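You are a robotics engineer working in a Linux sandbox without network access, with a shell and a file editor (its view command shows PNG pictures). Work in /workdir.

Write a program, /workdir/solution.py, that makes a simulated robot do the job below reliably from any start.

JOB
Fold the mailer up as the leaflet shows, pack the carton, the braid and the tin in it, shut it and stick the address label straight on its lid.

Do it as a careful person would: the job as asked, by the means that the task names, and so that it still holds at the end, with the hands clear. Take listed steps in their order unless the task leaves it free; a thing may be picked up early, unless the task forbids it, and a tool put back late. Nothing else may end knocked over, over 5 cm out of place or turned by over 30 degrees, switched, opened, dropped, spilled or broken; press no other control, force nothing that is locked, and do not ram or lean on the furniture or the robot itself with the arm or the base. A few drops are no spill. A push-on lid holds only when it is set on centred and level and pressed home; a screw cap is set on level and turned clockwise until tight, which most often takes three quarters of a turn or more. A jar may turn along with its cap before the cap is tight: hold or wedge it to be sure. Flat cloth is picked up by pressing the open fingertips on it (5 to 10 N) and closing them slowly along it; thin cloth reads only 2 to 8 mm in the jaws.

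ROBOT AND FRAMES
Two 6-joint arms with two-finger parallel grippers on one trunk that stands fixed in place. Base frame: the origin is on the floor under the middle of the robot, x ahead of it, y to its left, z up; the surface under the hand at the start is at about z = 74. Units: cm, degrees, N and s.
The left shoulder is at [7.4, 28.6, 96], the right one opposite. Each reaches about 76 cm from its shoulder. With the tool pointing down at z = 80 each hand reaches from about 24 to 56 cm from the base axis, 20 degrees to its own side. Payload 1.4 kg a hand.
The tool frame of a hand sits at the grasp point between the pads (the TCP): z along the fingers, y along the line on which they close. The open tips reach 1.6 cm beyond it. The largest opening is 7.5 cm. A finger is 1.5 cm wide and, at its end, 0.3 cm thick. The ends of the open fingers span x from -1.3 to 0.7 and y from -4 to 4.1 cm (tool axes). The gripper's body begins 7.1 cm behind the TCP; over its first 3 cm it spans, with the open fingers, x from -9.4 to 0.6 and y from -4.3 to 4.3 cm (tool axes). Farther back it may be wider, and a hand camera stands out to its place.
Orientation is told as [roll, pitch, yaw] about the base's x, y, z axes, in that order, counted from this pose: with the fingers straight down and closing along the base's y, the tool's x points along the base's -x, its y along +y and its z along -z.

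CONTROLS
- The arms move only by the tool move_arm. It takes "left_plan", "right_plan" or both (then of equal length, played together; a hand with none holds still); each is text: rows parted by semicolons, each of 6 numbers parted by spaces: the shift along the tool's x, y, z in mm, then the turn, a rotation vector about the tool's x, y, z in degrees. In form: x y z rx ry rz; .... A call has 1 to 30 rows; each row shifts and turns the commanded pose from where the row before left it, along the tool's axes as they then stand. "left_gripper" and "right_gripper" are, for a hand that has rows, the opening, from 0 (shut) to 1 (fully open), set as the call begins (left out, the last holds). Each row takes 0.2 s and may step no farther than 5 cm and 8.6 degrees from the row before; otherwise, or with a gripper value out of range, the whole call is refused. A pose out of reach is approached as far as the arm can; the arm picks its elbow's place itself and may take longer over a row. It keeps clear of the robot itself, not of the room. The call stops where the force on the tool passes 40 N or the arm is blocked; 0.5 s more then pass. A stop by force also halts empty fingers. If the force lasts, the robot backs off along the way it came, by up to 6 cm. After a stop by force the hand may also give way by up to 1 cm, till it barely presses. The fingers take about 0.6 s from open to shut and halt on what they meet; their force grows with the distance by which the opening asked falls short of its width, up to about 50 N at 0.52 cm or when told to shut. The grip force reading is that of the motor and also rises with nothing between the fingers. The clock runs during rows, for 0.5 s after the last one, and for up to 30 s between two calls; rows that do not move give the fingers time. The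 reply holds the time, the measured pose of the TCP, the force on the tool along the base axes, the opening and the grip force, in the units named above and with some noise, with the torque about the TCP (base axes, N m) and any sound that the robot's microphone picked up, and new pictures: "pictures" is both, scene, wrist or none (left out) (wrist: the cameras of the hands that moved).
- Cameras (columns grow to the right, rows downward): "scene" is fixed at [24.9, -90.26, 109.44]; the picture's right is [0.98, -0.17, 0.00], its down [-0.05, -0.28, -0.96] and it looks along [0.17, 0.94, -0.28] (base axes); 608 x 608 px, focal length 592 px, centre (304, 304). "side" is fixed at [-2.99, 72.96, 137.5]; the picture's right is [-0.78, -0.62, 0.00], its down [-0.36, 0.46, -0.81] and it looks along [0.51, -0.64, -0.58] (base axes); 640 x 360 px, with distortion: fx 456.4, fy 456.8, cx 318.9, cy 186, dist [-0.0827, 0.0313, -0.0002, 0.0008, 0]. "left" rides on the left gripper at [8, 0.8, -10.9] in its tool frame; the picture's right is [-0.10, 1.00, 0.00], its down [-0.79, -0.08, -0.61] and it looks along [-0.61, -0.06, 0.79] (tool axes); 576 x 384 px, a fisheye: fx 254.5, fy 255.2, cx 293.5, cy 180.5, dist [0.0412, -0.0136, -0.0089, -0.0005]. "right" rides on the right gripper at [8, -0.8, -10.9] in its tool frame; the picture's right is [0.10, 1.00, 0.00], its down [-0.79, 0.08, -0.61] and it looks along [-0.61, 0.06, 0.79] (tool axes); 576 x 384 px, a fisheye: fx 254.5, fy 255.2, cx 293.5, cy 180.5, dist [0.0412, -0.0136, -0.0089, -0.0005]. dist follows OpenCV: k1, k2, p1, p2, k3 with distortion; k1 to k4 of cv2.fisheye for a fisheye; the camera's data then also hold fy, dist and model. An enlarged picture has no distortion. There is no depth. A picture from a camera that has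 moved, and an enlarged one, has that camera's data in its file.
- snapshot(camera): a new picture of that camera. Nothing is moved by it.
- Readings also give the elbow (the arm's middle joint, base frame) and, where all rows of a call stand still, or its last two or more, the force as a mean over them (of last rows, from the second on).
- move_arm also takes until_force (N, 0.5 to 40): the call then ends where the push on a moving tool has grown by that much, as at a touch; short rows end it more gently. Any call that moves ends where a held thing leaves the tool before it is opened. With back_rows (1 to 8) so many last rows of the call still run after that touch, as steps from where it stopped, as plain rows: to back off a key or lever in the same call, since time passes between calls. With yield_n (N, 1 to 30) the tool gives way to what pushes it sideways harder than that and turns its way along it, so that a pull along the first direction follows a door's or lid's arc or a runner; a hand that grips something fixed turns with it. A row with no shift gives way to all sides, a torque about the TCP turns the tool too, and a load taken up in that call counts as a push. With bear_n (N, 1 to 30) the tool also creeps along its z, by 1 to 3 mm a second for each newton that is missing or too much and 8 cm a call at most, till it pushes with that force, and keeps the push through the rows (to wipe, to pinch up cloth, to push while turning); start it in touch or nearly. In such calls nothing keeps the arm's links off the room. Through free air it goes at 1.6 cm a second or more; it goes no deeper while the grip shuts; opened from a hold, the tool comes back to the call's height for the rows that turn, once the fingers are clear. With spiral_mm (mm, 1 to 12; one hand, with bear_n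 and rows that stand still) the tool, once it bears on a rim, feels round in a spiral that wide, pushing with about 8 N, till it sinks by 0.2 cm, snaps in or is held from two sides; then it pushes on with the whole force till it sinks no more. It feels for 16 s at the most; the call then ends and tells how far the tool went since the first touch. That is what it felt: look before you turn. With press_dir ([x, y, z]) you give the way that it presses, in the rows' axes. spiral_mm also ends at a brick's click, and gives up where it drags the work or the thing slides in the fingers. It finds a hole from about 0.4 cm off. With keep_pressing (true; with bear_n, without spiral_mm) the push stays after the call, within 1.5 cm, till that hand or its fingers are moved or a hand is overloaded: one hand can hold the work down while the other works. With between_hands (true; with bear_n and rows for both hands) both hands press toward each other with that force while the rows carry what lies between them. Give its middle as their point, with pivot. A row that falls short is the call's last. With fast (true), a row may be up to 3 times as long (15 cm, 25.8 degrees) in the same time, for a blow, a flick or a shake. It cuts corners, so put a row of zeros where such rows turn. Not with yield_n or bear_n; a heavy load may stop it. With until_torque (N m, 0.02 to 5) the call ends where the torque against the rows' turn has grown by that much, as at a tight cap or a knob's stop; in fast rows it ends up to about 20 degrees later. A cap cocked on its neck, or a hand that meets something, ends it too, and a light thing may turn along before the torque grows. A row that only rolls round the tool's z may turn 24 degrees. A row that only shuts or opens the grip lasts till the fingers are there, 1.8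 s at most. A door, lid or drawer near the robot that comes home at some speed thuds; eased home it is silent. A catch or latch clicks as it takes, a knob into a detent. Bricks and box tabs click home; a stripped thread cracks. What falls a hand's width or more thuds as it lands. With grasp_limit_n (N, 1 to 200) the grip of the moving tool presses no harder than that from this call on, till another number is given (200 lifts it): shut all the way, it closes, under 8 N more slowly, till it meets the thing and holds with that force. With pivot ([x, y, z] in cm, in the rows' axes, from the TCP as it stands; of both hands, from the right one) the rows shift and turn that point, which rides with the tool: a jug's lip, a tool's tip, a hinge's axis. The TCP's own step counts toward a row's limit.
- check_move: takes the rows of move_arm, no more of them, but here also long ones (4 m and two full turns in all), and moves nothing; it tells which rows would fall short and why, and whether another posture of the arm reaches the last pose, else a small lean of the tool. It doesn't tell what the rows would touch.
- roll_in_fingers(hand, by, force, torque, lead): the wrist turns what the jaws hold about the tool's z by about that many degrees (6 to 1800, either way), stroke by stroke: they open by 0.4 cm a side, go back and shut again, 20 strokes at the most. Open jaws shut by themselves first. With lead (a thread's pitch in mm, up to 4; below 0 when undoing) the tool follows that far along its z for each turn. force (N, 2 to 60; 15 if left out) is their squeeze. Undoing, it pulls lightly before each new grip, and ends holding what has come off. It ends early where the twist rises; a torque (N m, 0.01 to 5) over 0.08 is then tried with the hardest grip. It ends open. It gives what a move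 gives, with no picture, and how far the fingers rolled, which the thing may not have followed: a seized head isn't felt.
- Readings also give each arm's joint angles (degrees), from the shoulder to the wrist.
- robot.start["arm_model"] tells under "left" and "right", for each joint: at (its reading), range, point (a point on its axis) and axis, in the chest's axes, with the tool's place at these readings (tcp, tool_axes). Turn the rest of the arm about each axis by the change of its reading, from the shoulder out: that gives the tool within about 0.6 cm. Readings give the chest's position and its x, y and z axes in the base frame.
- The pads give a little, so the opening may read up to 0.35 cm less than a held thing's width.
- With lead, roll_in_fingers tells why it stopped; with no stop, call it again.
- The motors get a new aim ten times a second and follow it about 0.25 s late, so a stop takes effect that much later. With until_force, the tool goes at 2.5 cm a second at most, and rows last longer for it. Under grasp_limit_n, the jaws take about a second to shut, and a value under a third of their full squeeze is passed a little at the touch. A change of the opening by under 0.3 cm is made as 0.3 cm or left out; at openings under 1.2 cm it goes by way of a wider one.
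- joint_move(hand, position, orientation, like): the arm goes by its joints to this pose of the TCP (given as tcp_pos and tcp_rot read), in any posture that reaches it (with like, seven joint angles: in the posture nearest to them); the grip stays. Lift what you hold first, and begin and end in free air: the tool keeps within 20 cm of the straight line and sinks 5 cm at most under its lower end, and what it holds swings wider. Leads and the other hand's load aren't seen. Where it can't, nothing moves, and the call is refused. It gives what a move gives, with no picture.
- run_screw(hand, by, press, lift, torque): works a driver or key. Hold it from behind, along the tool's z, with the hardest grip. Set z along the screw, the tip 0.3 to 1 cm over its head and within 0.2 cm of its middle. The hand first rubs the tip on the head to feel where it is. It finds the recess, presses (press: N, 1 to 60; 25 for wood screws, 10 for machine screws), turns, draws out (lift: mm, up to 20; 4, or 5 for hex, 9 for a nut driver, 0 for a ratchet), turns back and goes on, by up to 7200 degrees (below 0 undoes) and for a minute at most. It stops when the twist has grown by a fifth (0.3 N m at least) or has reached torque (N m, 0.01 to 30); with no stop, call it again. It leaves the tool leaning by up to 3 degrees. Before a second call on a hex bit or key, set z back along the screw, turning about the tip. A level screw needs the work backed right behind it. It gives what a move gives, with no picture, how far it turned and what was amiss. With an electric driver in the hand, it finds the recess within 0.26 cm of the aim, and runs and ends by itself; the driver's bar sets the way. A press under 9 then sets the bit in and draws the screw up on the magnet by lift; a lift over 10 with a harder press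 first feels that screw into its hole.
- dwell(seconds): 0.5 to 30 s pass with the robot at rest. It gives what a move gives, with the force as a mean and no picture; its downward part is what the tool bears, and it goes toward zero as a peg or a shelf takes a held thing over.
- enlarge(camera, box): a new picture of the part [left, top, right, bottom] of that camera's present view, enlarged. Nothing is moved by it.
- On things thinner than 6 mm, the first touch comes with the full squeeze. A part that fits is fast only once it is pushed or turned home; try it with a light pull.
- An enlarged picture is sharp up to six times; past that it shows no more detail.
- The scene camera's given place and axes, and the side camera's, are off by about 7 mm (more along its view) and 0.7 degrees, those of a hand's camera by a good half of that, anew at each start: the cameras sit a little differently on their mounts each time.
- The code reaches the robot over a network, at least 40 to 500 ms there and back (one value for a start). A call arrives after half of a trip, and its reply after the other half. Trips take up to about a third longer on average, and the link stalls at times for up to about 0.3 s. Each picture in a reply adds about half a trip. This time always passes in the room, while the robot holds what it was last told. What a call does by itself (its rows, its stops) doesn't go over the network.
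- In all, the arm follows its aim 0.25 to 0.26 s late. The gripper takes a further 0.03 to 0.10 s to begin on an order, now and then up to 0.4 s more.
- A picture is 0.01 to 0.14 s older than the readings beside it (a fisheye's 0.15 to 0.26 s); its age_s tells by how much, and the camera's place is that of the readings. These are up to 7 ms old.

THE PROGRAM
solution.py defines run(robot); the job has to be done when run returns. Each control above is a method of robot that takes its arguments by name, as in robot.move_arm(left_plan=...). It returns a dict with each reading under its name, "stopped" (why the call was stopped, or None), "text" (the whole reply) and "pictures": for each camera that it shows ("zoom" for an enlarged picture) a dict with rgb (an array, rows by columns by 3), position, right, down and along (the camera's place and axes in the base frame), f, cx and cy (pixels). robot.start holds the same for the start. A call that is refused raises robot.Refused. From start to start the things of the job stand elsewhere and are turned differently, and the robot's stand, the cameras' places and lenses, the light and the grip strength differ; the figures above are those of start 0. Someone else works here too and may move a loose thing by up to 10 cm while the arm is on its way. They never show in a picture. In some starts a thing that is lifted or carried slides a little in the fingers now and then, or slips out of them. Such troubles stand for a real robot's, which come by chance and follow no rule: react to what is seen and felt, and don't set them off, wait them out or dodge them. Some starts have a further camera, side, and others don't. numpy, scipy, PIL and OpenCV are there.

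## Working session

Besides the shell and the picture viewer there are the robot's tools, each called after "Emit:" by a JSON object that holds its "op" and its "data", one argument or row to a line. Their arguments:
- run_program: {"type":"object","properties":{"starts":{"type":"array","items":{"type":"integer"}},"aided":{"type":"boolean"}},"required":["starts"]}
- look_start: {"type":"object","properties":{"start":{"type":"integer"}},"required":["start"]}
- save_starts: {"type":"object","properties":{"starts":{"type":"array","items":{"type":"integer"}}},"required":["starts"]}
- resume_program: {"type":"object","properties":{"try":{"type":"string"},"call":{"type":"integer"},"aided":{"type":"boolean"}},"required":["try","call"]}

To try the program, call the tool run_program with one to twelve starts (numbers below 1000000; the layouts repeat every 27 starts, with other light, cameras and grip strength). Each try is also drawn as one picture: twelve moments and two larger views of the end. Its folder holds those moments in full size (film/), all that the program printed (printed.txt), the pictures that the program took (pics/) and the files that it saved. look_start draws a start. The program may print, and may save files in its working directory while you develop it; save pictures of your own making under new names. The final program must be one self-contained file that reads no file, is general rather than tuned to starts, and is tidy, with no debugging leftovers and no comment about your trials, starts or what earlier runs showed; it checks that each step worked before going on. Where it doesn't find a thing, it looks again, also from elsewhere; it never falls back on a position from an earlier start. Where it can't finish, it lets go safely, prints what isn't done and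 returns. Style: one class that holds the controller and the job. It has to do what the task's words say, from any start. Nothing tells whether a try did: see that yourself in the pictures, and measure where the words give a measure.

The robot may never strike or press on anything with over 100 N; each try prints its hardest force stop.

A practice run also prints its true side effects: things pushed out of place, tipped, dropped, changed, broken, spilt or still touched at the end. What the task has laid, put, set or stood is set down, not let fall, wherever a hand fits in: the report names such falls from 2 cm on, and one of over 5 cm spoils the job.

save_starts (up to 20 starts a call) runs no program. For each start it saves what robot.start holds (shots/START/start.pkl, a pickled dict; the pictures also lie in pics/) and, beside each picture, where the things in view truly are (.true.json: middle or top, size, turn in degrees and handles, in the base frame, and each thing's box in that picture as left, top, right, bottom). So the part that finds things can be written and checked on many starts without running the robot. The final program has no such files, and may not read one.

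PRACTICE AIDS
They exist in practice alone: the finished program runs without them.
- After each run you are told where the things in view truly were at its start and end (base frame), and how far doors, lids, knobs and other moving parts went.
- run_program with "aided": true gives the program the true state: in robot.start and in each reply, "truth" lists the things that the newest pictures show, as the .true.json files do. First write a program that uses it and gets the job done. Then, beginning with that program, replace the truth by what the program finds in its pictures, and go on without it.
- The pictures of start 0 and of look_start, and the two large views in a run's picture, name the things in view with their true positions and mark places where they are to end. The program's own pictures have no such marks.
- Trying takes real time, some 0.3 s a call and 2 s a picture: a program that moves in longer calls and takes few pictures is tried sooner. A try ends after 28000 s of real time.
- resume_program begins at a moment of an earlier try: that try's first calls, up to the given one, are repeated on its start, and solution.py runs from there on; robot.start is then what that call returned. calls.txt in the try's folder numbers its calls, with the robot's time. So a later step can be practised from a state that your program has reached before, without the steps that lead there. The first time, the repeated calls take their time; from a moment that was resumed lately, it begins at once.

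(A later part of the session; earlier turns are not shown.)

Emit:
{"op": "run_program", "data": {
  "starts": [6],
  "aided": true
}}

```text
start 6: the program ran to its end; ended at 1 s after 7 calls; force stops 0; side effects: none; picture: runs/003_start6/film.png
truly, at the start (base frame, cm): mailer middle [37.8, 10.0, 74.1], turned -97.0 degrees; carton middle [36.6, -29.6, 75.2], turned -86.0 degrees; mailer inside top [38.2, 9.9, 74.3], turned -97.0 degrees; braid middle [44.8, -29.5, 75.2], turned -93.0 degrees; tin middle [53.1, -29.4, 75.2], turned -81.0 degrees; address label middle [45.1, 37.5, 81.5], turned -62.0 degrees; mailer front wall middle [29.1, 11.1, 74.1], turned to -0.0 degrees (shut 90.0, open 0.0); mailer right inner wall middle [35.3, -10.7, 74.1], turned to 0.0 degrees (shut 90.0, open 0.0); mailer right front ear middle [27.8, -0.1, 74.1], turned to -0.0 degrees (shut 90.0, open 0.0); mailer left front ear middle [30.6, 22.2, 74.1], turned to -0.0 degrees (shut 90.0, open 0.0); mailer right outer wall middle [36.2, -2.9, 74.1], turned to -0.0 degrees (shut 90.0, open 0.0); mailer right wall top middle [35.7, -6.9, 74.1], turned to 0.0 degrees (shut 90.0, open 0.0); order tray middle [44.8, -29.5, 74.6], turned -89.0 degrees; mailer back wall middle [46.6, 8.9, 74.1], turned to -0.0 degrees (shut 90.0, open 0.0); mailer left outer wall middle [39.4, 22.9, 74.1], turned to -0.0 degrees (shut 90.0, open 0.0); mailer right back ear middle [45.0, -2.3, 74.1], turned to 0.0 degrees (shut 90.0, open 0.0)
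truly, at the end (base frame, cm): mailer middle [37.8, 10.0, 74.1], turned -97.0 degrees; carton middle [36.6, -29.6, 75.2], turned -86.0 degrees; mailer inside top [38.2, 9.9, 74.3], turned -97.0 degrees; braid middle [44.8, -29.5, 75.2], turned -93.0 degrees; tin middle [53.1, -29.4, 75.2], turned -81.0 degrees; address label middle [45.1, 37.5, 81.5], turned -62.0 degrees; mailer front wall middle [29.1, 11.1, 74.1], turned to -0.0 degrees (shut 90.0, open 0.0); mailer right inner wall middle [35.3, -10.7, 74.1], turned to 0.0 degrees (shut 90.0, open 0.0); mailer right front ear middle [27.8, -0.1, 74.1], turned to -0.0 degrees (shut 90.0, open 0.0); mailer left front ear middle [30.6, 22.2, 74.1], turned to -0.0 degrees (shut 90.0, open 0.0); mailer right outer wall middle [36.2, -2.9, 74.1], turned to -0.0 degrees (shut 90.0, open 0.0); mailer right wall top middle [35.7, -6.9, 74.1], turned to 0.0 degrees (shut 90.0, open 0.0); order tray middle [44.8, -29.5, 74.6], turned -89.0 degrees; mailer back wall middle [46.6, 8.9, 74.1], turned to -0.0 degrees (shut 90.0, open 0.0); mailer left outer wall middle [39.4, 22.9, 74.1], turned to -0.0 degrees (shut 90.0, open 0.0); mailer right back ear middle [45.0, -2.3, 74.1], turned to 0.0 degrees (shut 90.0, open 0.0)
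truly, parts that move: mailer front wall turns from 90 (shut) to 0 (open) degrees: -0 at the start, -0 to -0 on the way, -0 at the end; mailer right inner wall turns from 90 (shut) to 0 (open) degrees: 0 at the start, 0 to 0 on the way, 0 at the end; mailer right front ear turns from 90 (shut) to 0 (open) degrees: -0 at the start, -0 to -0 on the way, -0 at the end; mailer left front ear turns from 90 (shut) to 0 (open) degrees: -0 at the start, -0 to -0 on the way, -0 at the end; mailer right outer wall turns from 90 (shut) to 0 (open) degrees: -0 at the start, -0 to -0 on the way, -0 at the end; mailer right wall top turns from 90 (shut) to 0 (open) degrees: 0 at the start, 0 to 0 on the way, 0 at the end; mailer back wall turns from 90 (shut) to 0 (open) degrees: -0 at the start, -0 to -0 on the way, -0 at the end; mailer left outer wall turns from 90 (shut) to 0 (open) degrees: -0 at the start, -0 to -0 on the way, -0 at the end
t_top_z": [74.0, 74.3]}, {"name": "carton", "centre": [36.6, -29.6, 75.2], "size": [7.5, 4.8, 1.6], "yaw": -86.0, "tilt": 0, "foot_top_z": [74.4, 76.0]}, {"name": "mailer inside", "top": [38.2, 9.9, 74.3], "size": [14.2, 7.6], "yaw": -97.0}, {"name": "braid", "centre": [44.8, -29.5, 75.2], "size": [8.5, 4.8, 1.6], "yaw": -93.0, "tilt": 0, "foot_top_z": [74.4, 76.0]}, {"name": "tin", "centre": [53.1, -29.4, 75.2], "size": [5.1, 5.1, 1.6], "yaw": -81.0, "tilt": 0, "foot_top_z": [74.4, 76.0]}, {"name": "address label", "centre": [45.1, 37.5, 81.5], "size": [6.0, 8.5, 0.0], "yaw": -62.0, "tilt": 0, "foot_top_z": [81.4, 81.6]}, {"name": "mailer front wall", "centre": [29.1, 11.1, 74.1], "moves": "turns", "axis": [0.12, 0.99, 0.0], "pivot": [32.7, 10.6, 74.1], "now": -0.0, "shut_open": [90.0, 0.0]}, {"name": "mailer right inner wall", "centre": [35.3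, -10.7, 74.1], "handles": [[34.9, -13.6, 74.1]], "moves": "turns", "axis": [-0.99, 0.12, 0.0], "pivot": [35.7, -7.2, 74.1], "now": 0.0, "shut_open": [90.0, 0.0]}, {"name": "mailer right front ear", "centre": [27.8, -0.1, 74.1], "handles": [[28.0, -1.8, 74.1]], "moves": "turns", "axis": [-0.99, 0.12, 0.0], "pivot": [27.9, 2.1, 74.1], "now": -0.0, "shut_open": [90.0, 0.0]}, {"name": "mailer left front ear", "centre": [30.6, 22.2, 74.1], "handles": [[31.2, 23.8, 74.1]], "moves": "turns", "axis": [0.99, -0.12, 0.0], "pivot": [30.1, 20.0, 74.1], "now": -0.0, "shut_open": [90.0, 0.0]}, {"name": "mailer right outer wall", "centre": [36.2, -2.9, 74.1], "moves": "turns", "axis": [-0.99, 0.12, 0.0], "pivot": [36.7, 0.7, 74.1], "now": -0.0, "shut_open": [90.0, 0.0]}, {"name": "mailer right wall top", "centre": [35.7, -6.9, 74.1], "moves": "turns", "axis": [-0.99, 0.12, 0.0], "pivot": [35.8, -6.5, 74.1], "now": 0.0, "shut_open": [90.0, 0.0]}, {"name": "order tray", "centre": [44.8, -29.5, 74.6], "size": [15.0, 27.0, 1.2], "yaw": -89.0, "tilt": 0, "foot_top_z": [74.0, 75.2]}, {"name": "mailer back wall", "centre": [46.6, 8.9, 74.1], "moves": "turns", "axis": [-0.12, -0.99, 0.0], "pivot": [42.9, 9.4, 74.1], "now": -0.0, "shut_open": [90.0, 0.0]}, {"name": "mailer left outer wall", "centre": [39.4, 22.9, 74.1], "moves": "turns", "axis": [0.99, -0.12, 0.0], "pivot": [38.9, 19.2, 74.1], "now": -0.0, "shut_open": [90.0, 0.0]}, {"name": "mailer right back ear", "centre": [45.0, -2.3, 74.1], "handles": [[44.4, -3.9, 74.1]], "moves": "turns", "axis": [-0.99, 0.12, 0.0], "pivot": [45.5, 0.0, 74.1], "now": 0.0, "shut_open": [90.0, 0.0]}]
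```

```bash
cd /workdir; ls runs/003_start6 runs/003_start6/*/; head -c 1200 runs/003_start6/printed.txt; cat runs/003_start6/calls.txt; cat runs/003_start6/pics/*zoom.json | head -c 600; file runs/003_start6/pics/*.png; ls runs
```

```text
runs/003_start6:
calls.txt
film
film.png
pics
printed.txt
solution.py

runs/003_start6/film/:
00_0s.png
01_0s.png
02_0s.png
03_0s.png
04_0s.png
05_0s.png
06_1s.png
07_1s.png
08_1s.png
09_1s.png
10_1s.png
11_1s.png

runs/003_start6/pics/:
000_left.json
000_left.png
000_right.json
000_right.png
000_scene.json
000_scene.png
000_side.json
000_side.png
001_zoom.json
001_zoom.png
002_zoom.json
002_zoom.png
003_zoom.json
003_zoom.png
004_zoom.json
004_zoom.png
005_zoom.json
005_zoom.png
006_zoom.json
006_zoom.png
007_zoom.json
007_zoom.png
dict_keys(['stopped', 'text', 't', 'left_tcp_pos', 'left_tcp_rot', 'left_force', 'left_torque', 'left_finger_gap', 'left_grasp_force', 'left_joint angles', 'left_elbow', 'right_tcp_pos', 'right_tcp_rot', 'right_force', 'right_torque', 'right_finger_gap', 'right_grasp_force', 'right_joint angles', 'right_elbow', 'chest position', 'chest axes', 'truth', 'pictures', 'arm_model'])
[{"name": "mailer", "centre": [37.8, 10.0, 74.1], "size": [18.6, 10.3, 0.3], "yaw": -97.0, "tilt": 0, "foot_top_z": [74.0, 74.3]}, {"name": "carton", "centre": [36.6, -29.6, 75.2], "size": [7.5, 4.8, 1.6], "yaw": -86.0, "tilt": 0, "foot_top_z": [74.4, 76.0]}, {"name": "mailer inside", "top": [38.2, 9.9, 74.3], "size": [14.2, 7.6], "yaw": -97.0}, {"name": "braid", "centre": [44.8, -29.5, 75.2], "size": [8.5, 4.8, 1.6], "yaw": -93.0, "tilt": 0, "foot_top_z": [74.4, 76.0]}, {"name": "tin", "centre": [53.1, -29.4, 75.2], "size": [5.1, 5.1, 1.6], "yaw": -81.0, "tilt": 0, "foot_top_z": [74.4, 76.0]}, {"name": "address label", "centre": [45.1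, 37.5, 81.5], "size": [6.0, 8.5, 0.0], "yaw": -62.0, "tilt": 0, "foot_top_z": [81.4, 81.6]}, {"name": "mailer front wall", "centre": [29.1, 11.1, 74.1], "moves": "turns", "axis1 0.1 s enlarge
2 0.2 s enlarge
3 0.4 s enlarge
4 0.6 s enlarge
5 0.7 s enlarge
6 0.9 s enlarge
7 1.0 s enlarge
{"position": [-3.51, 74.11, 126.45], "right": [-0.854, -0.5202, 0.0], "down": [-0.2372, 0.3895, -0.89], "along": [0.463, -0.7601, -0.456], "f": 1361.4, "cx": 710.9, "cy": 453.7, "age_s": 0.094}{"position": [-3.51, 74.11, 126.45], "right": [-0.854, -0.5202, 0.0], "down": [-0.2372, 0.3895, -0.89], "along": [0.463, -0.7601, -0.456], "f": 3217.9, "cx": 1680.3, "cy": 851.2, "age_s": 0.121}{"position": [-3.51, 74.11, 126.45], "right": [-0.854, -0.5202, 0.0], "down": [-0.2372, 0.3895, -0.89], "along": [0.463, -0.7601, -0.456], "f": 3217.9, "cx": 1182.8, "cy": 961.7, "age_s": 0.115}{"position": [-3.51003_start6bash: file: command not found
```

View /workdir/runs/003_start6/pics/001_zoom.png

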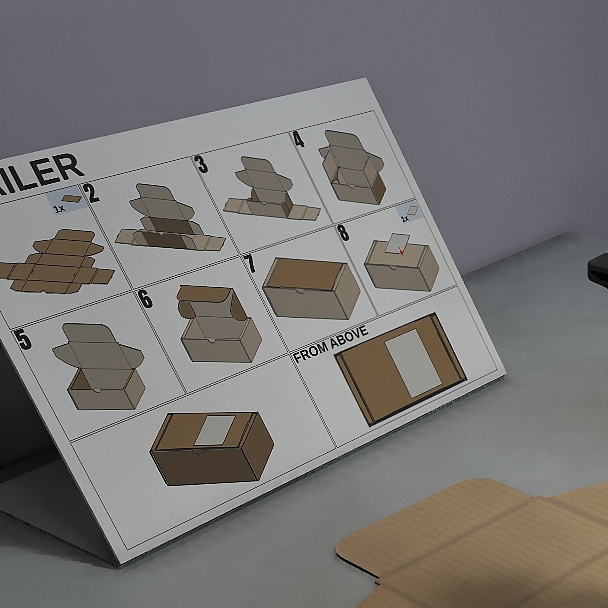

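```bash
cd /workdir; python3 -c "
from PIL import Image
ims=[Image.open(f'runs/003_start6/pics/00{s}_zoom.png') for s in range(2,8)]
print([i.size for i in ims])
W=Image.new('RGB',(3*608,2*608))
for i,im in enumerate(ims): W.paste(im,((i%3)*608,(i//3)*608))
W.save('v/m.png')
"; tail -c +1200 runs/003_start6/printed.txt | grep -A3 "^\['" | head -20
```

```text
[(608, 608), (608, 608), (608, 608), (608, 608), (608, 608), (608, 608)]
['Refused', '_answer', '_n', 'start']
2.03 times; it has an f, cx and cy of its own
[{"name": "mailer", "centre": [37.8, 10.0, 74.1], "size": [18.6, 10.3, 0.3], "yaw": -97.0, "tilt": 0, "foot_top_z": [74.0, 74.3]}, {"name": "carton", "centre": [36.6, -29.6, 75.2], "size": [7.5, 4.8, 1.6], "yaw": -86.0, "tilt": 0, "foot_top_z": [74.4, 76.0]}, {"name": "mailer inside", "top": [38.2, 9.9, 74.3], "size": [14.2, 7.6], "yaw": -97.0}, {"name": "braid", "centre": [44.8, -29.5, 75.2], "size": [8.5, 4.8, 1.6], "yaw": -93.0, "tilt": 0, "foot_top_z": [74.4, 76.0]}, {"name": "tin", "centre": [53.1, -29.4, 75.2], "size": [5.1, 5.1, 1.6], "yaw": -81.0, "tilt": 0, "foot_top_z": [74.4, 76.0]}, {"name": "address label", "centre": [45.1, 37.5, 81.5], "size": [6.0, 8.5, 0.0], "yaw": -62.0, "tilt": 0, "foot_top_z": [81.4, 81.6]}, {"name": "mailer front wall", "centre": [29.1, 11.1, 74.1], "moves": "turns", "axis": [0.12, 0.99, 0.0], "pivot": [32.7, 10.6, 74.1], "now": -0.0, "shut_open": [90.0, 0.0]}, {"name": "mailer right inner wall", "centre": [35.3, -10.7, 74.1], "handles": [[34.9, -13.6, 74.1]], "moves": "turns", "axis": [-0.99, 0.12, 0.0], "pivot": [35.7, -7.2, 74.1], "now": 0.0, "shut_open": [90.0, 0.0]}, {"name": "mailer right front ear", "centre": [27.8, -0.1, 74.1], "handles": [[28.0, -1.8, 74.1]], "moves": "turns", "axis": [-0.99, 0.12, 0.0], "pivot": [27.9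, 2.1, 74.1], "now": -0.0, "shut_open": [90.0, 0.0]}, {"name": "mailer left front ear", "centre": [30.6, 22.2, 74.1], "handles": [[31.2, 23.8, 74.1]], "moves": "turns", "axis": [0.99, -0.12, 0.0], "pivot": [30.1, 20.0, 74.1], "now": -0.0, "shut_open": [90.0, 0.0]}, {"name": "mailer right outer wall", "centre": [36.2, -2.9, 74.1], "moves": "turns", "axis": [-0.99, 0.12, 0.0], "pivot": [36.7, 0.7, 74.1], "now": -0.0, "shut_open": [90.0, 0.0]}, {"name": "mailer right wall top", "centre": [35.7, -6.9, 74.1], "moves": "turns", "axis": [-0.99, 0.12, 0.0], "pivot": [35.8, -6.5, 74.1], "now": 0.0, "shut_open": [90.0, 0.0]}, {"name": "order tray", "centre": [44.8, -29.5, 74.6], "size": [15.0, 27.0, 1.2], "yaw": -89.0, "tilt": 0, "foot_top_z": [74.0, 75.2]}, {"name": "mailer back wall", "centre": [46.6, 8.9, 74.1], "moves": "turns", "axis": [-0.12, -0.99, 0.0], "pivot": [42.9, 9.4, 74.1], "now": -0.0, "shut_open": [90.0, 0.0]}, {"name": "mailer left outer wall", "centre": [39.4, 22.9, 74.1], "moves": "turns", "axis": [0.99, -0.12, 0.0], "pivot": [38.9, 19.2, 74.1], "now": -0.0, "shut_open": [90.0, 0.0]}, {"name": "mailer right back ear", "centre": [45.0, -2.3, 74.1], "handles": [[44.4, -3.9, 74.1]], "moves": "turns", "axis": [-0.99, 0.12, 0.0], "pivot": [45.5, 0.0, 74.1], "now": 0.0, "shut_open": [90.0, 0.0]}]
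```

View /workdir/v/m.png

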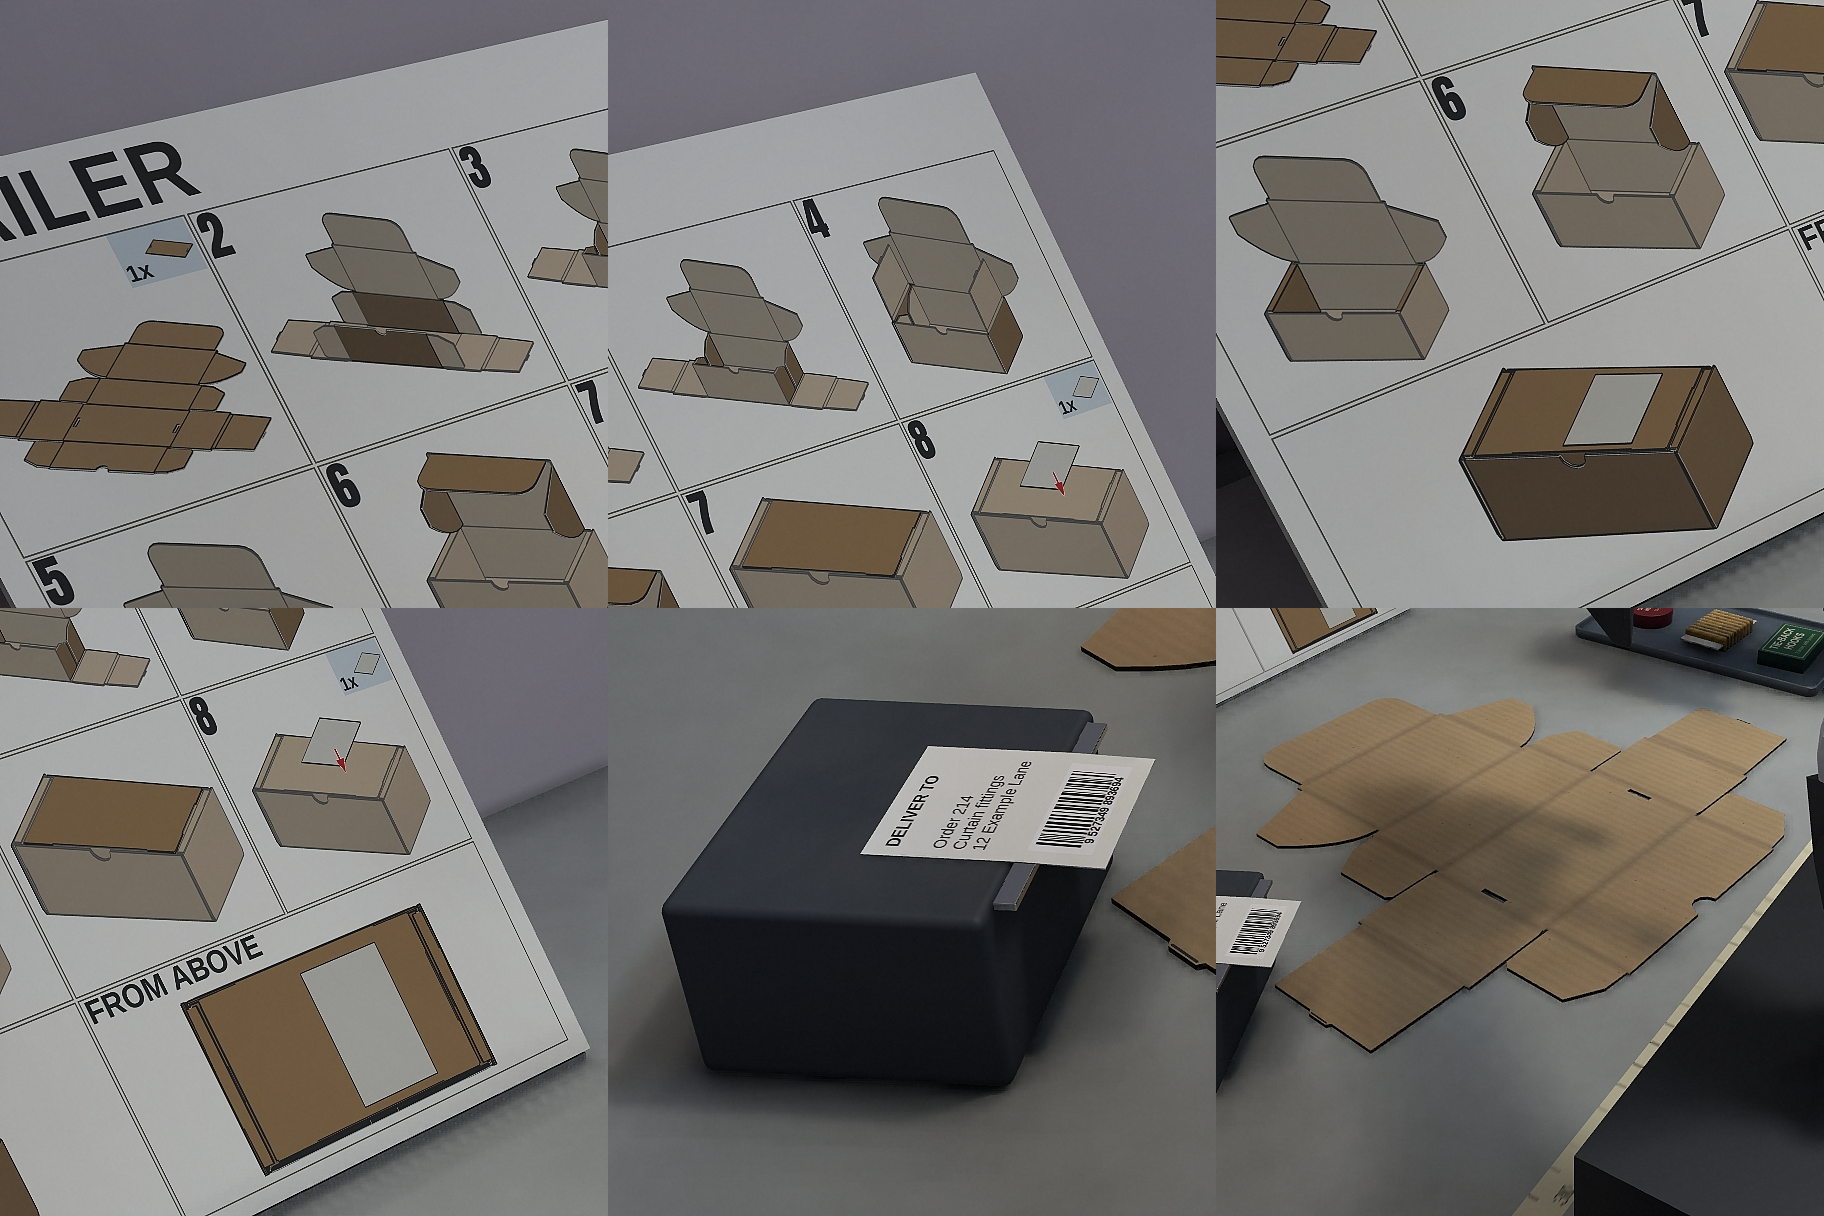

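```bash
cd /workdir; pip list 2>/dev/null; cat > dv.py <<'E'
"""dev helpers"""
import json,glob,pickle,numpy as np,cv2
from PIL import Image
def load(path):
    c=json.load(open(path.replace('.png','.json')))
    for k in ('position','right','down','along','dist'):
        if k in c: c[k]=np.array(c[k],float)
    c['rgb']=np.array(Image.open(path).convert('RGB'))
    return c
def project(c,P):
    P=np.asarray(P,float); R=np.array([c['right'],c['down'],c['along']])
    q=(P-c['position'])@R.T
    fy=c.get('fy',c['f']); m=c.get('model')
    x,y,z=q[...,0],q[...,1],q[...,2]
    if m=='fisheye':
        r=np.hypot(x,y)+1e-12; th=np.arctan2(r,z); k=c['dist']; t2=th*th
        s=th*(1+t2*(k[0]+t2*(k[1]+t2*(k[2]+t2*k[3]))))/r
        a,b=x*s,y*s
    else:
        a,b=x/z,y/z
        if m=='radial':
            k=c['dist']; r2=a*a+b*b; g=1+r2*(k[0]+r2*(k[1]+r2*k[4]))
            a,b=a*g+2*k[2]*a*b+k[3]*(r2+2*a*a), b*g+k[2]*(r2+2*b*b)+2*k[3]*a*b
    return np.stack([a*c['f']+c['cx'],b*fy+c['cy']],-1)
def truth(s):
    T={}
    for f in glob.glob(f'shots/{s}/pics/*.true.json'):
        for t in json.load(open(f))['things']: T[t['name']]=t
    return T
def rect(c,centre,yaw,z,ur,vr,ppc=20):
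    u=np.arange(ur[0],ur[1],1/ppc); v=np.arange(vr[1],vr[0],-1/ppc)
    U,V=np.meshgrid(u,v); a=np.radians(yaw)
    P=np.stack([centre[0]+U*np.cos(a)-V*np.sin(a),centre[1]+U*np.sin(a)+V*np.cos(a),U*0+z],-1)
    p=project(c,P).astype(np.float32)
    return cv2.remap(c['rgb'],p[...,0],p[...,1],cv2.INTER_CUBIC)
def montage(ims,cols,out,size=None):
    ims=[Image.fromarray(i) if isinstance(i,np.ndarray) else (Image.open(i).convert('RGB') if isinstance(i,str) else i) for i in ims]
    if size: ims=[i.resize((int(i.width*size),int(i.height*size)),Image.LANCZOS) for i in ims]
    w=max(i.width for i in ims); h=max(i.height for i in ims)
    W=Image.new('RGB',(cols*w,((len(ims)+cols-1)//cols)*h))
    for k,i in enumerate(ims): W.paste(i,((k%cols)*w,(k//cols)*h))
    W.save(out)
E
python3 -c "
from dv import *
c=load('runs/003_start6/pics/007_zoom.png')
im=rect(c,(37.8,10),-97,74.3,(-28,28),(-16,33),20)
for u in range(-25,26,5): cv2.line(im,((u+28)*20,0),((u+28)*20,15),(255,0,0),1)
Image.fromarray(im).save('v/m.png')
import json
names=set()
for s in range(27):
    for n,t in truth(s).items(): names.add(n)
print(names)
"
```

```text
{'mailer right lid wing', 'mailer lid', 'mailer right back ear', 'mailer back wall', 'mailer left back ear', 'order tray', 'mailer inside', 'address label', 'braid', 'label feeder', 'mailer', 'tin', 'mailer left inner wall', 'mailer right outer wall', 'mailer right front ear', 'mailer left front ear', 'mailer front wall', 'mailer left outer wall', 'carton', 'mailer tuck flap', 'mailer left lid wing', 'mailer right wall top', 'mailer left wall top', 'mailer right inner wall'}
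```

View /workdir/v/m.png

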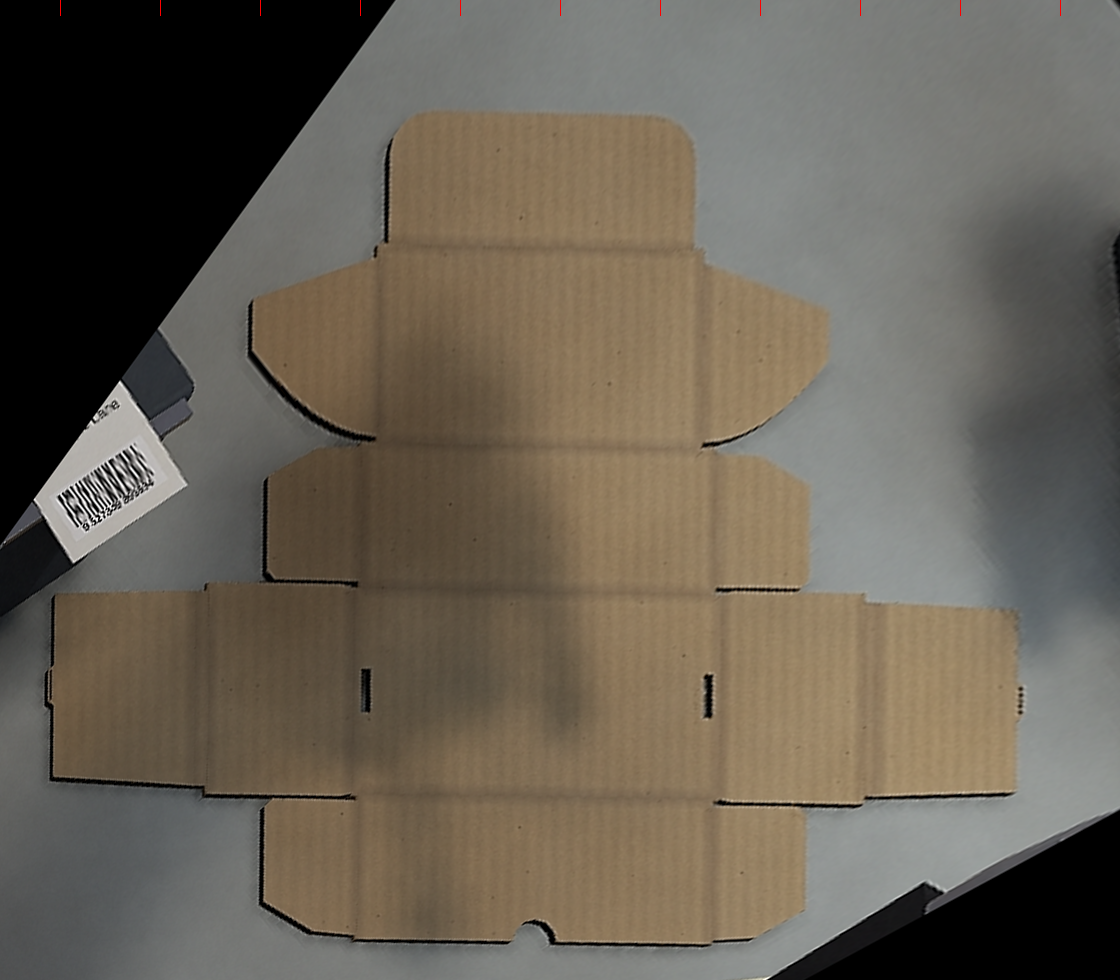

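```bash
cd /workdir; python3 -c "
from dv import *
from collections import defaultdict
A=defaultdict(lambda: defaultdict(list))
for s in range(27):
    T=truth(s); m=T['mailer']; a=np.radians(m['yaw']); R=np.array([[np.cos(a),np.sin(a),0],[-np.sin(a),np.cos(a),0],[0,0,1]]); o=np.array(m['centre']); o[2]=74
    for n,t in T.items():
        if n.startswith('mailer '):
            for k in ('centre','pivot','top'):
                if k in t: A[n][k].append(R@(np.array(t[k])-o))
            if 'handles' in t: A[n]['handle'].append(R@(np.array(t['handles'][0])-o))
            if 'axis' in t: A[n]['axis'].append(R@np.array(t['axis']))
            if 'now' in t: A[n]['now'].append([t['now']]); A[n]['so'].append(t['shut_open'])
for n in sorted(A):
    print(n,len(A[n]['centre']),{k:np.round(np.mean(v,0),2).tolist() for k,v in A[n].items() if len(v)}, np.round(np.std(A[n]['now']),2) if A[n]['now'] else '')
for s in range(27):
    T=truth(s)
    if 'label feeder' in T: print(T['label feeder'],T['address label']); break
"

```

```text
mailer back wall 18 {'centre': [-0.02, 8.83, 0.1], 'pivot': [-0.01, 5.15, 0.1], 'axis': [1.0, -0.0, 0.0], 'now': [0.0], 'so': [90.0, 0.0]} 0.0
mailer front wall 21 {'centre': [-0.02, -8.76, 0.1], 'pivot': [-0.01, -5.14, 0.1], 'axis': [-1.0, 0.0, 0.0], 'now': [0.0], 'so': [90.0, 0.0]} 0.0
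mailer inside 0 {'top': [-0.02, 0.4, 0.3]} 
mailer left back ear 16 {'centre': [-11.28, 8.67, 0.1], 'pivot': [-8.99, 8.88, 0.1], 'handle': [-12.93, 8.29, 0.1], 'axis': [0.0, 1.0, 0.0], 'now': [0.0], 'so': [90.0, 0.0]} 0.0
mailer left front ear 24 {'centre': [-11.29, -8.64, 0.1], 'pivot': [-9.0, -8.87, 0.1], 'handle': [-12.94, -8.27, 0.1], 'axis': [0.0, 1.0, 0.0], 'now': [0.0], 'so': [90.0, 0.0]} 0.0
mailer left inner wall 18 {'centre': [-20.88, 0.01, 0.1], 'pivot': [-17.31, 0.01, 0.1], 'handle': [-23.72, -0.01, 0.1], 'axis': [0.0, 1.0, 0.0], 'now': [0.0], 'so': [90.0, 0.0]} 0.0
mailer left lid wing 7 {'centre': [-10.85, 17.36, 0.1], 'pivot': [-8.17, 17.3, 0.1], 'handle': [-13.78, 18.27, 0.1], 'axis': [0.0, 1.0, 0.0], 'now': [0.0], 'so': [90.0, 0.0]} 0.0
mailer left outer wall 19 {'centre': [-13.0, 0.01, 0.1], 'pivot': [-9.34, 0.01, 0.1], 'axis': [0.0, 1.0, 0.0], 'now': [0.0], 'so': [90.0, 0.0]} 0.0
mailer left wall top 18 {'centre': [-16.99, 0.02, 0.1], 'pivot': [-16.64, 0.02, 0.1], 'axis': [0.0, 1.0, 0.0], 'now': [0.0], 'so': [90.0, 0.0]} 0.0
mailer lid 2 {'centre': [0.09, 17.42, 0.1], 'pivot': [0.05, 12.41, 0.1], 'axis': [1.0, -0.01, 0.0], 'now': [0.0], 'so': [90.0, 0.0]} 0.0
mailer right back ear 9 {'centre': [11.26, 8.65, 0.1], 'pivot': [8.97, 8.87, 0.1], 'handle': [12.93, 8.27, 0.1], 'axis': [-0.0, -1.0, 0.0], 'now': [0.0], 'so': [90.0, 0.0]} 0.0
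mailer right front ear 20 {'centre': [11.25, -8.65, 0.1], 'pivot': [8.98, -8.86, 0.1], 'handle': [12.93, -8.27, 0.1], 'axis': [-0.0, -1.0, 0.0], 'now': [0.0], 'so': [90.0, 0.0]} 0.0
mailer right inner wall 15 {'centre': [20.86, -0.02, 0.1], 'pivot': [17.3, -0.03, 0.1], 'handle': [23.7, -0.04, 0.1], 'axis': [-0.0, -1.0, 0.0], 'now': [0.0], 'so': [90.0, 0.0]} 0.0
mailer right lid wing 4 {'centre': [10.89, 17.32, 0.1], 'pivot': [8.22, 17.24, 0.1], 'handle': [13.82, 18.17, 0.1], 'axis': [-0.0, -1.0, 0.0], 'now': [0.0], 'so': [90.0, 0.0]} 0.0
mailer right outer wall 18 {'centre': [12.97, -0.01, 0.1], 'pivot': [9.31, 0.01, 0.1], 'axis': [-0.0, -1.0, 0.0], 'now': [0.0], 'so': [90.0, 0.0]} 0.0
mailer right wall top 16 {'centre': [16.98, -0.0, 0.1], 'pivot': [16.63, -0.0, 0.1], 'axis': [-0.0, -1.0, 0.0], 'now': [0.0], 'so': [90.0, 0.0]} 0.0
mailer tuck flap 1 {'centre': [0.0, 25.63, 0.1], 'pivot': [0.01, 22.33, 0.1], 'handle': [-0.02, 28.21, 0.1], 'axis': [1.0, -0.0, 0.0], 'now': [0.0], 'so': [90.0, 0.0]} 0.0
{'name': 'label feeder', 'centre': [39.0, 44.2, 77.7], 'size': [12.0, 11.8, 7.5], 'yaw': -120.0, 'tilt': 0, 'foot_top_z': [74.0, 81.5], 'box': [247, 98, 372, 219]} {'name': 'address label', 'centre': [35.5, 46.3, 81.5], 'size': [6.0, 8.5, 0.0], 'yaw': -120.0, 'tilt': 0, 'foot_top_z': [81.4, 81.6], 'box': [287, 105, 371, 186]}
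```

Emit:
{"op": "look_start", "data": {
  "start": 11
}}

```text
t: 0.0
left_tcp_pos: [30.18, 39.04, 98.8]
left_tcp_rot: [0.5, 0.2, 0.2]
left_force: [1.7, 0.5, 0.1]
left_torque: [0.0, 0.02, 0.01]
left_finger_gap: 7.5
left_grasp_force: 0.1
left_joint angles: [-17.3, 6.1, 0.0, 96.4, 77.6, 90.5, -17.0]
left_elbow: [10.6, 31.41, 122.3]
right_tcp_pos: [30.96, -28.68, 100.45]
right_tcp_rot: [0.3, 0.0, 0.2]
right_force: [-0.7, 0.2, 0.2]
right_torque: [0.05, 0.0, 0.01]
right_finger_gap: 7.5
right_grasp_force: 0.0
right_joint angles: [2.4, 4.9, 0.0, 93.9, 81.1, 89.7, 2.2]
right_elbow: [10.3, -29.8, 122.29]
chest position: [0.0, -0.0, 96.01]
chest axes: [[1.0, 0.0, 0.0], [0.0, 1.0, 0.0], [0.0, 0.0, 1.0]]
pictures: runs/004_start11/pics/000_scene.png, runs/004_start11/pics/000_right.png, runs/004_start11/pics/000_left.png, runs/004_start11/pics/000_side.png
```

```bash
cd /workdir; python3 -c "
from dv import *
montage(['shots/11/pics/000_scene.png','shots/11/pics/000_side.png','shots/11/pics/000_left.png','shots/11/pics/000_right.png'],2,'v/m.png',1.4)
"
```

```text
(no output)
```

View /workdir/v/m.png

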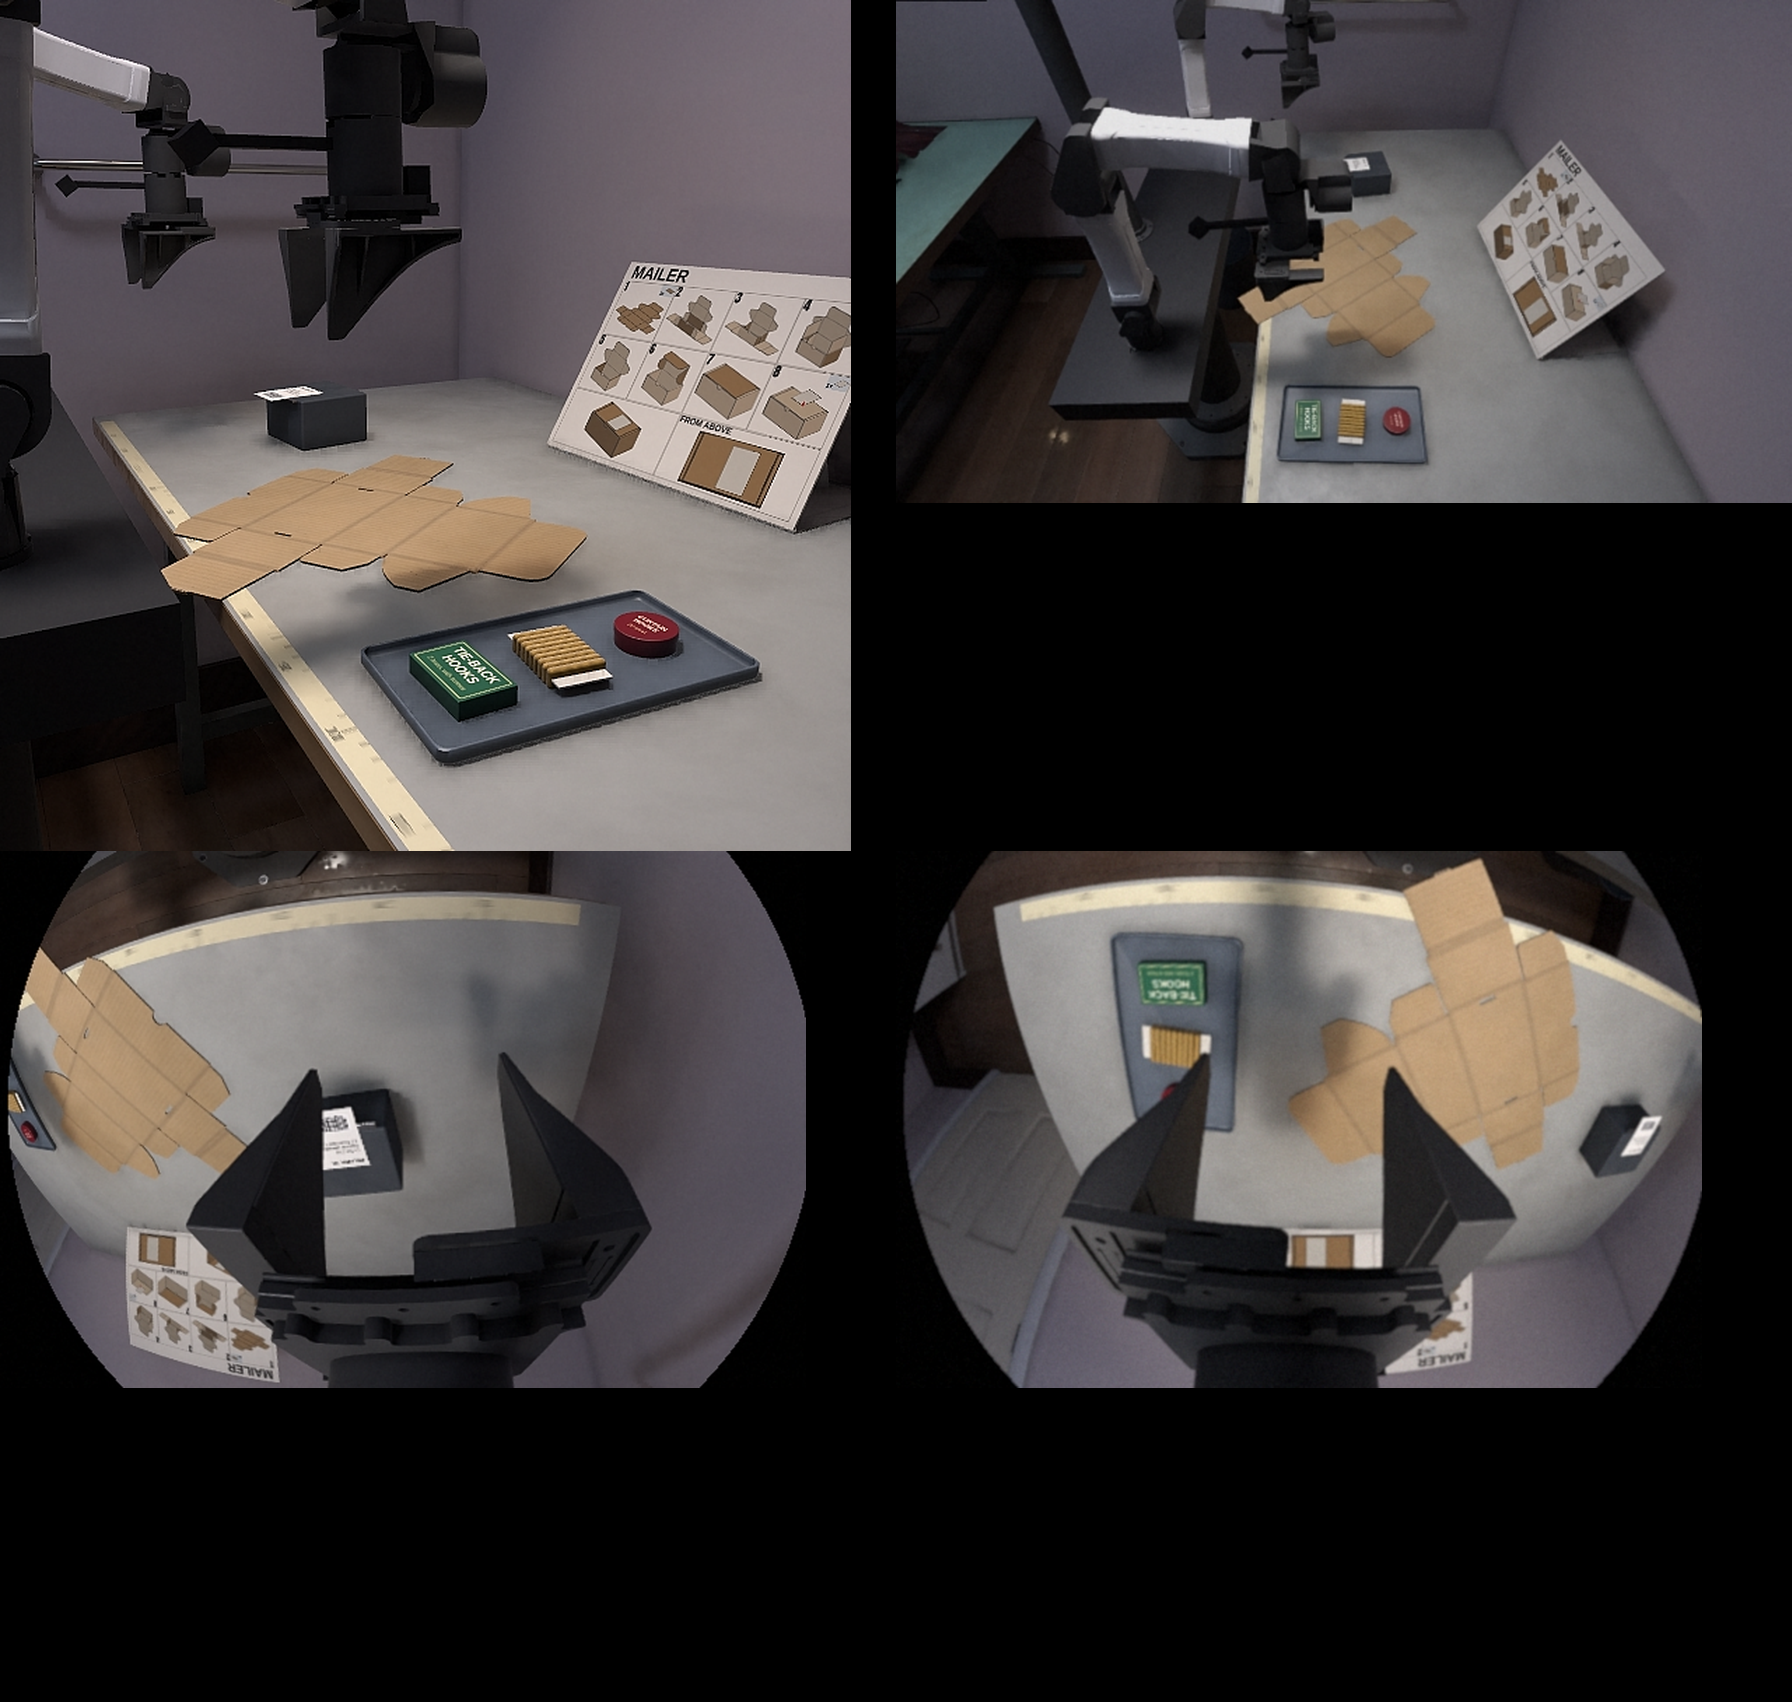

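```bash
cd /workdir
cat > solution.py <<'E'
import json, pickle, numpy as np
from scipy.spatial.transform import Rotation as Rot
R0=np.diag([-1.,1,-1])
def rpy(r,p,y): return Rot.from_euler('xyz',[r,p,y],degrees=True).as_matrix()@R0
class C:
    def __init__(s,robot):
        s.robot=robot; s.r=robot.start
        s.cmd={h:s.meas(h) for h in ('left','right')}
        s.f=open('log.txt','w'); s.n=0; s.recs=[]
    def meas(s,h): return np.array(s.r[h+'_tcp_pos']),rpy(*s.r[h+'_tcp_rot'])
    def log(s,*a): print(*a,file=s.f,flush=True)
    def go(s,h,p,R,step=3.0,hold=0,**kw):
        p0,Ra=s.cmd[h]; p=np.array(p,float)
        rv=Rot.from_matrix(Ra.T@R).as_rotvec()
        n=int(max(1,np.ceil(np.linalg.norm(p-p0)/step),np.ceil(np.degrees(np.linalg.norm(rv))/8)))
        rows=[]; Rk=Ra
        for k in range(n):
            d=Rk.T@(p-p0)/n*10
            rows.append(' '.join('%.3f'%x for x in [*d,*np.degrees(rv/n)])); Rk=Rk@Rot.from_rotvec(rv/n).as_matrix()
        rows+=['0 0 0 0 0 0']*hold
        s.r=s.robot.move_arm(**{h+'_plan':';'.join(rows)},**kw)
        s.cmd[h]=(p,R)
        pm,Rm=s.meas(h)
        s.log(h,'t',s.r['t'],'cmd',p,'err',np.round(pm-p,2),'rot',np.round(np.degrees(Rot.from_matrix(Rm@R.T).as_rotvec()),1),'F',s.r[h+'_force'],s.r['stopped'])
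def run(robot):
    c=C(robot)
    p,R=c.cmd['left']
    for k in range(3): c.go('left',p,R)
    c.log(c.r['text'])
    for d in ([5,0,0],[0,0,0],[0,5,0],[0,0,0],[0,0,-5],[0,0,0],[0,0,5],[0,0,0],[0,0,.2],[0,0,.4],[0,0,.6],[0,0,.8],[0,0,1],[0.2,0,1],[.4,0,1],[.6,0,1],[.8,0,1],[1,0,1],[1,.2,1],[1,.4,1],[1,.6,1],[1,.8,1],[1,1,1]):
        c.go('left',p+d,R)
    c.r=robot.dwell(seconds=3); c.log(c.r['text'])
    c.go('left',[35,10,100],rpy(0,0,0),pictures='wrist')
    c.log(c.r['text'])
    c.log(robot.check_move(left_plan='-200 0 0 0 0 0; 0 0 200 0 0 0')['text'])
    c.go('left',[30,35,100],rpy(0,0,0))
    c.go('right',[30,-45,90],rpy(0,0,-11))
    robot.snapshot(camera='scene')
    robot.snapshot(camera='side')
E
```

```text
(no output)
```

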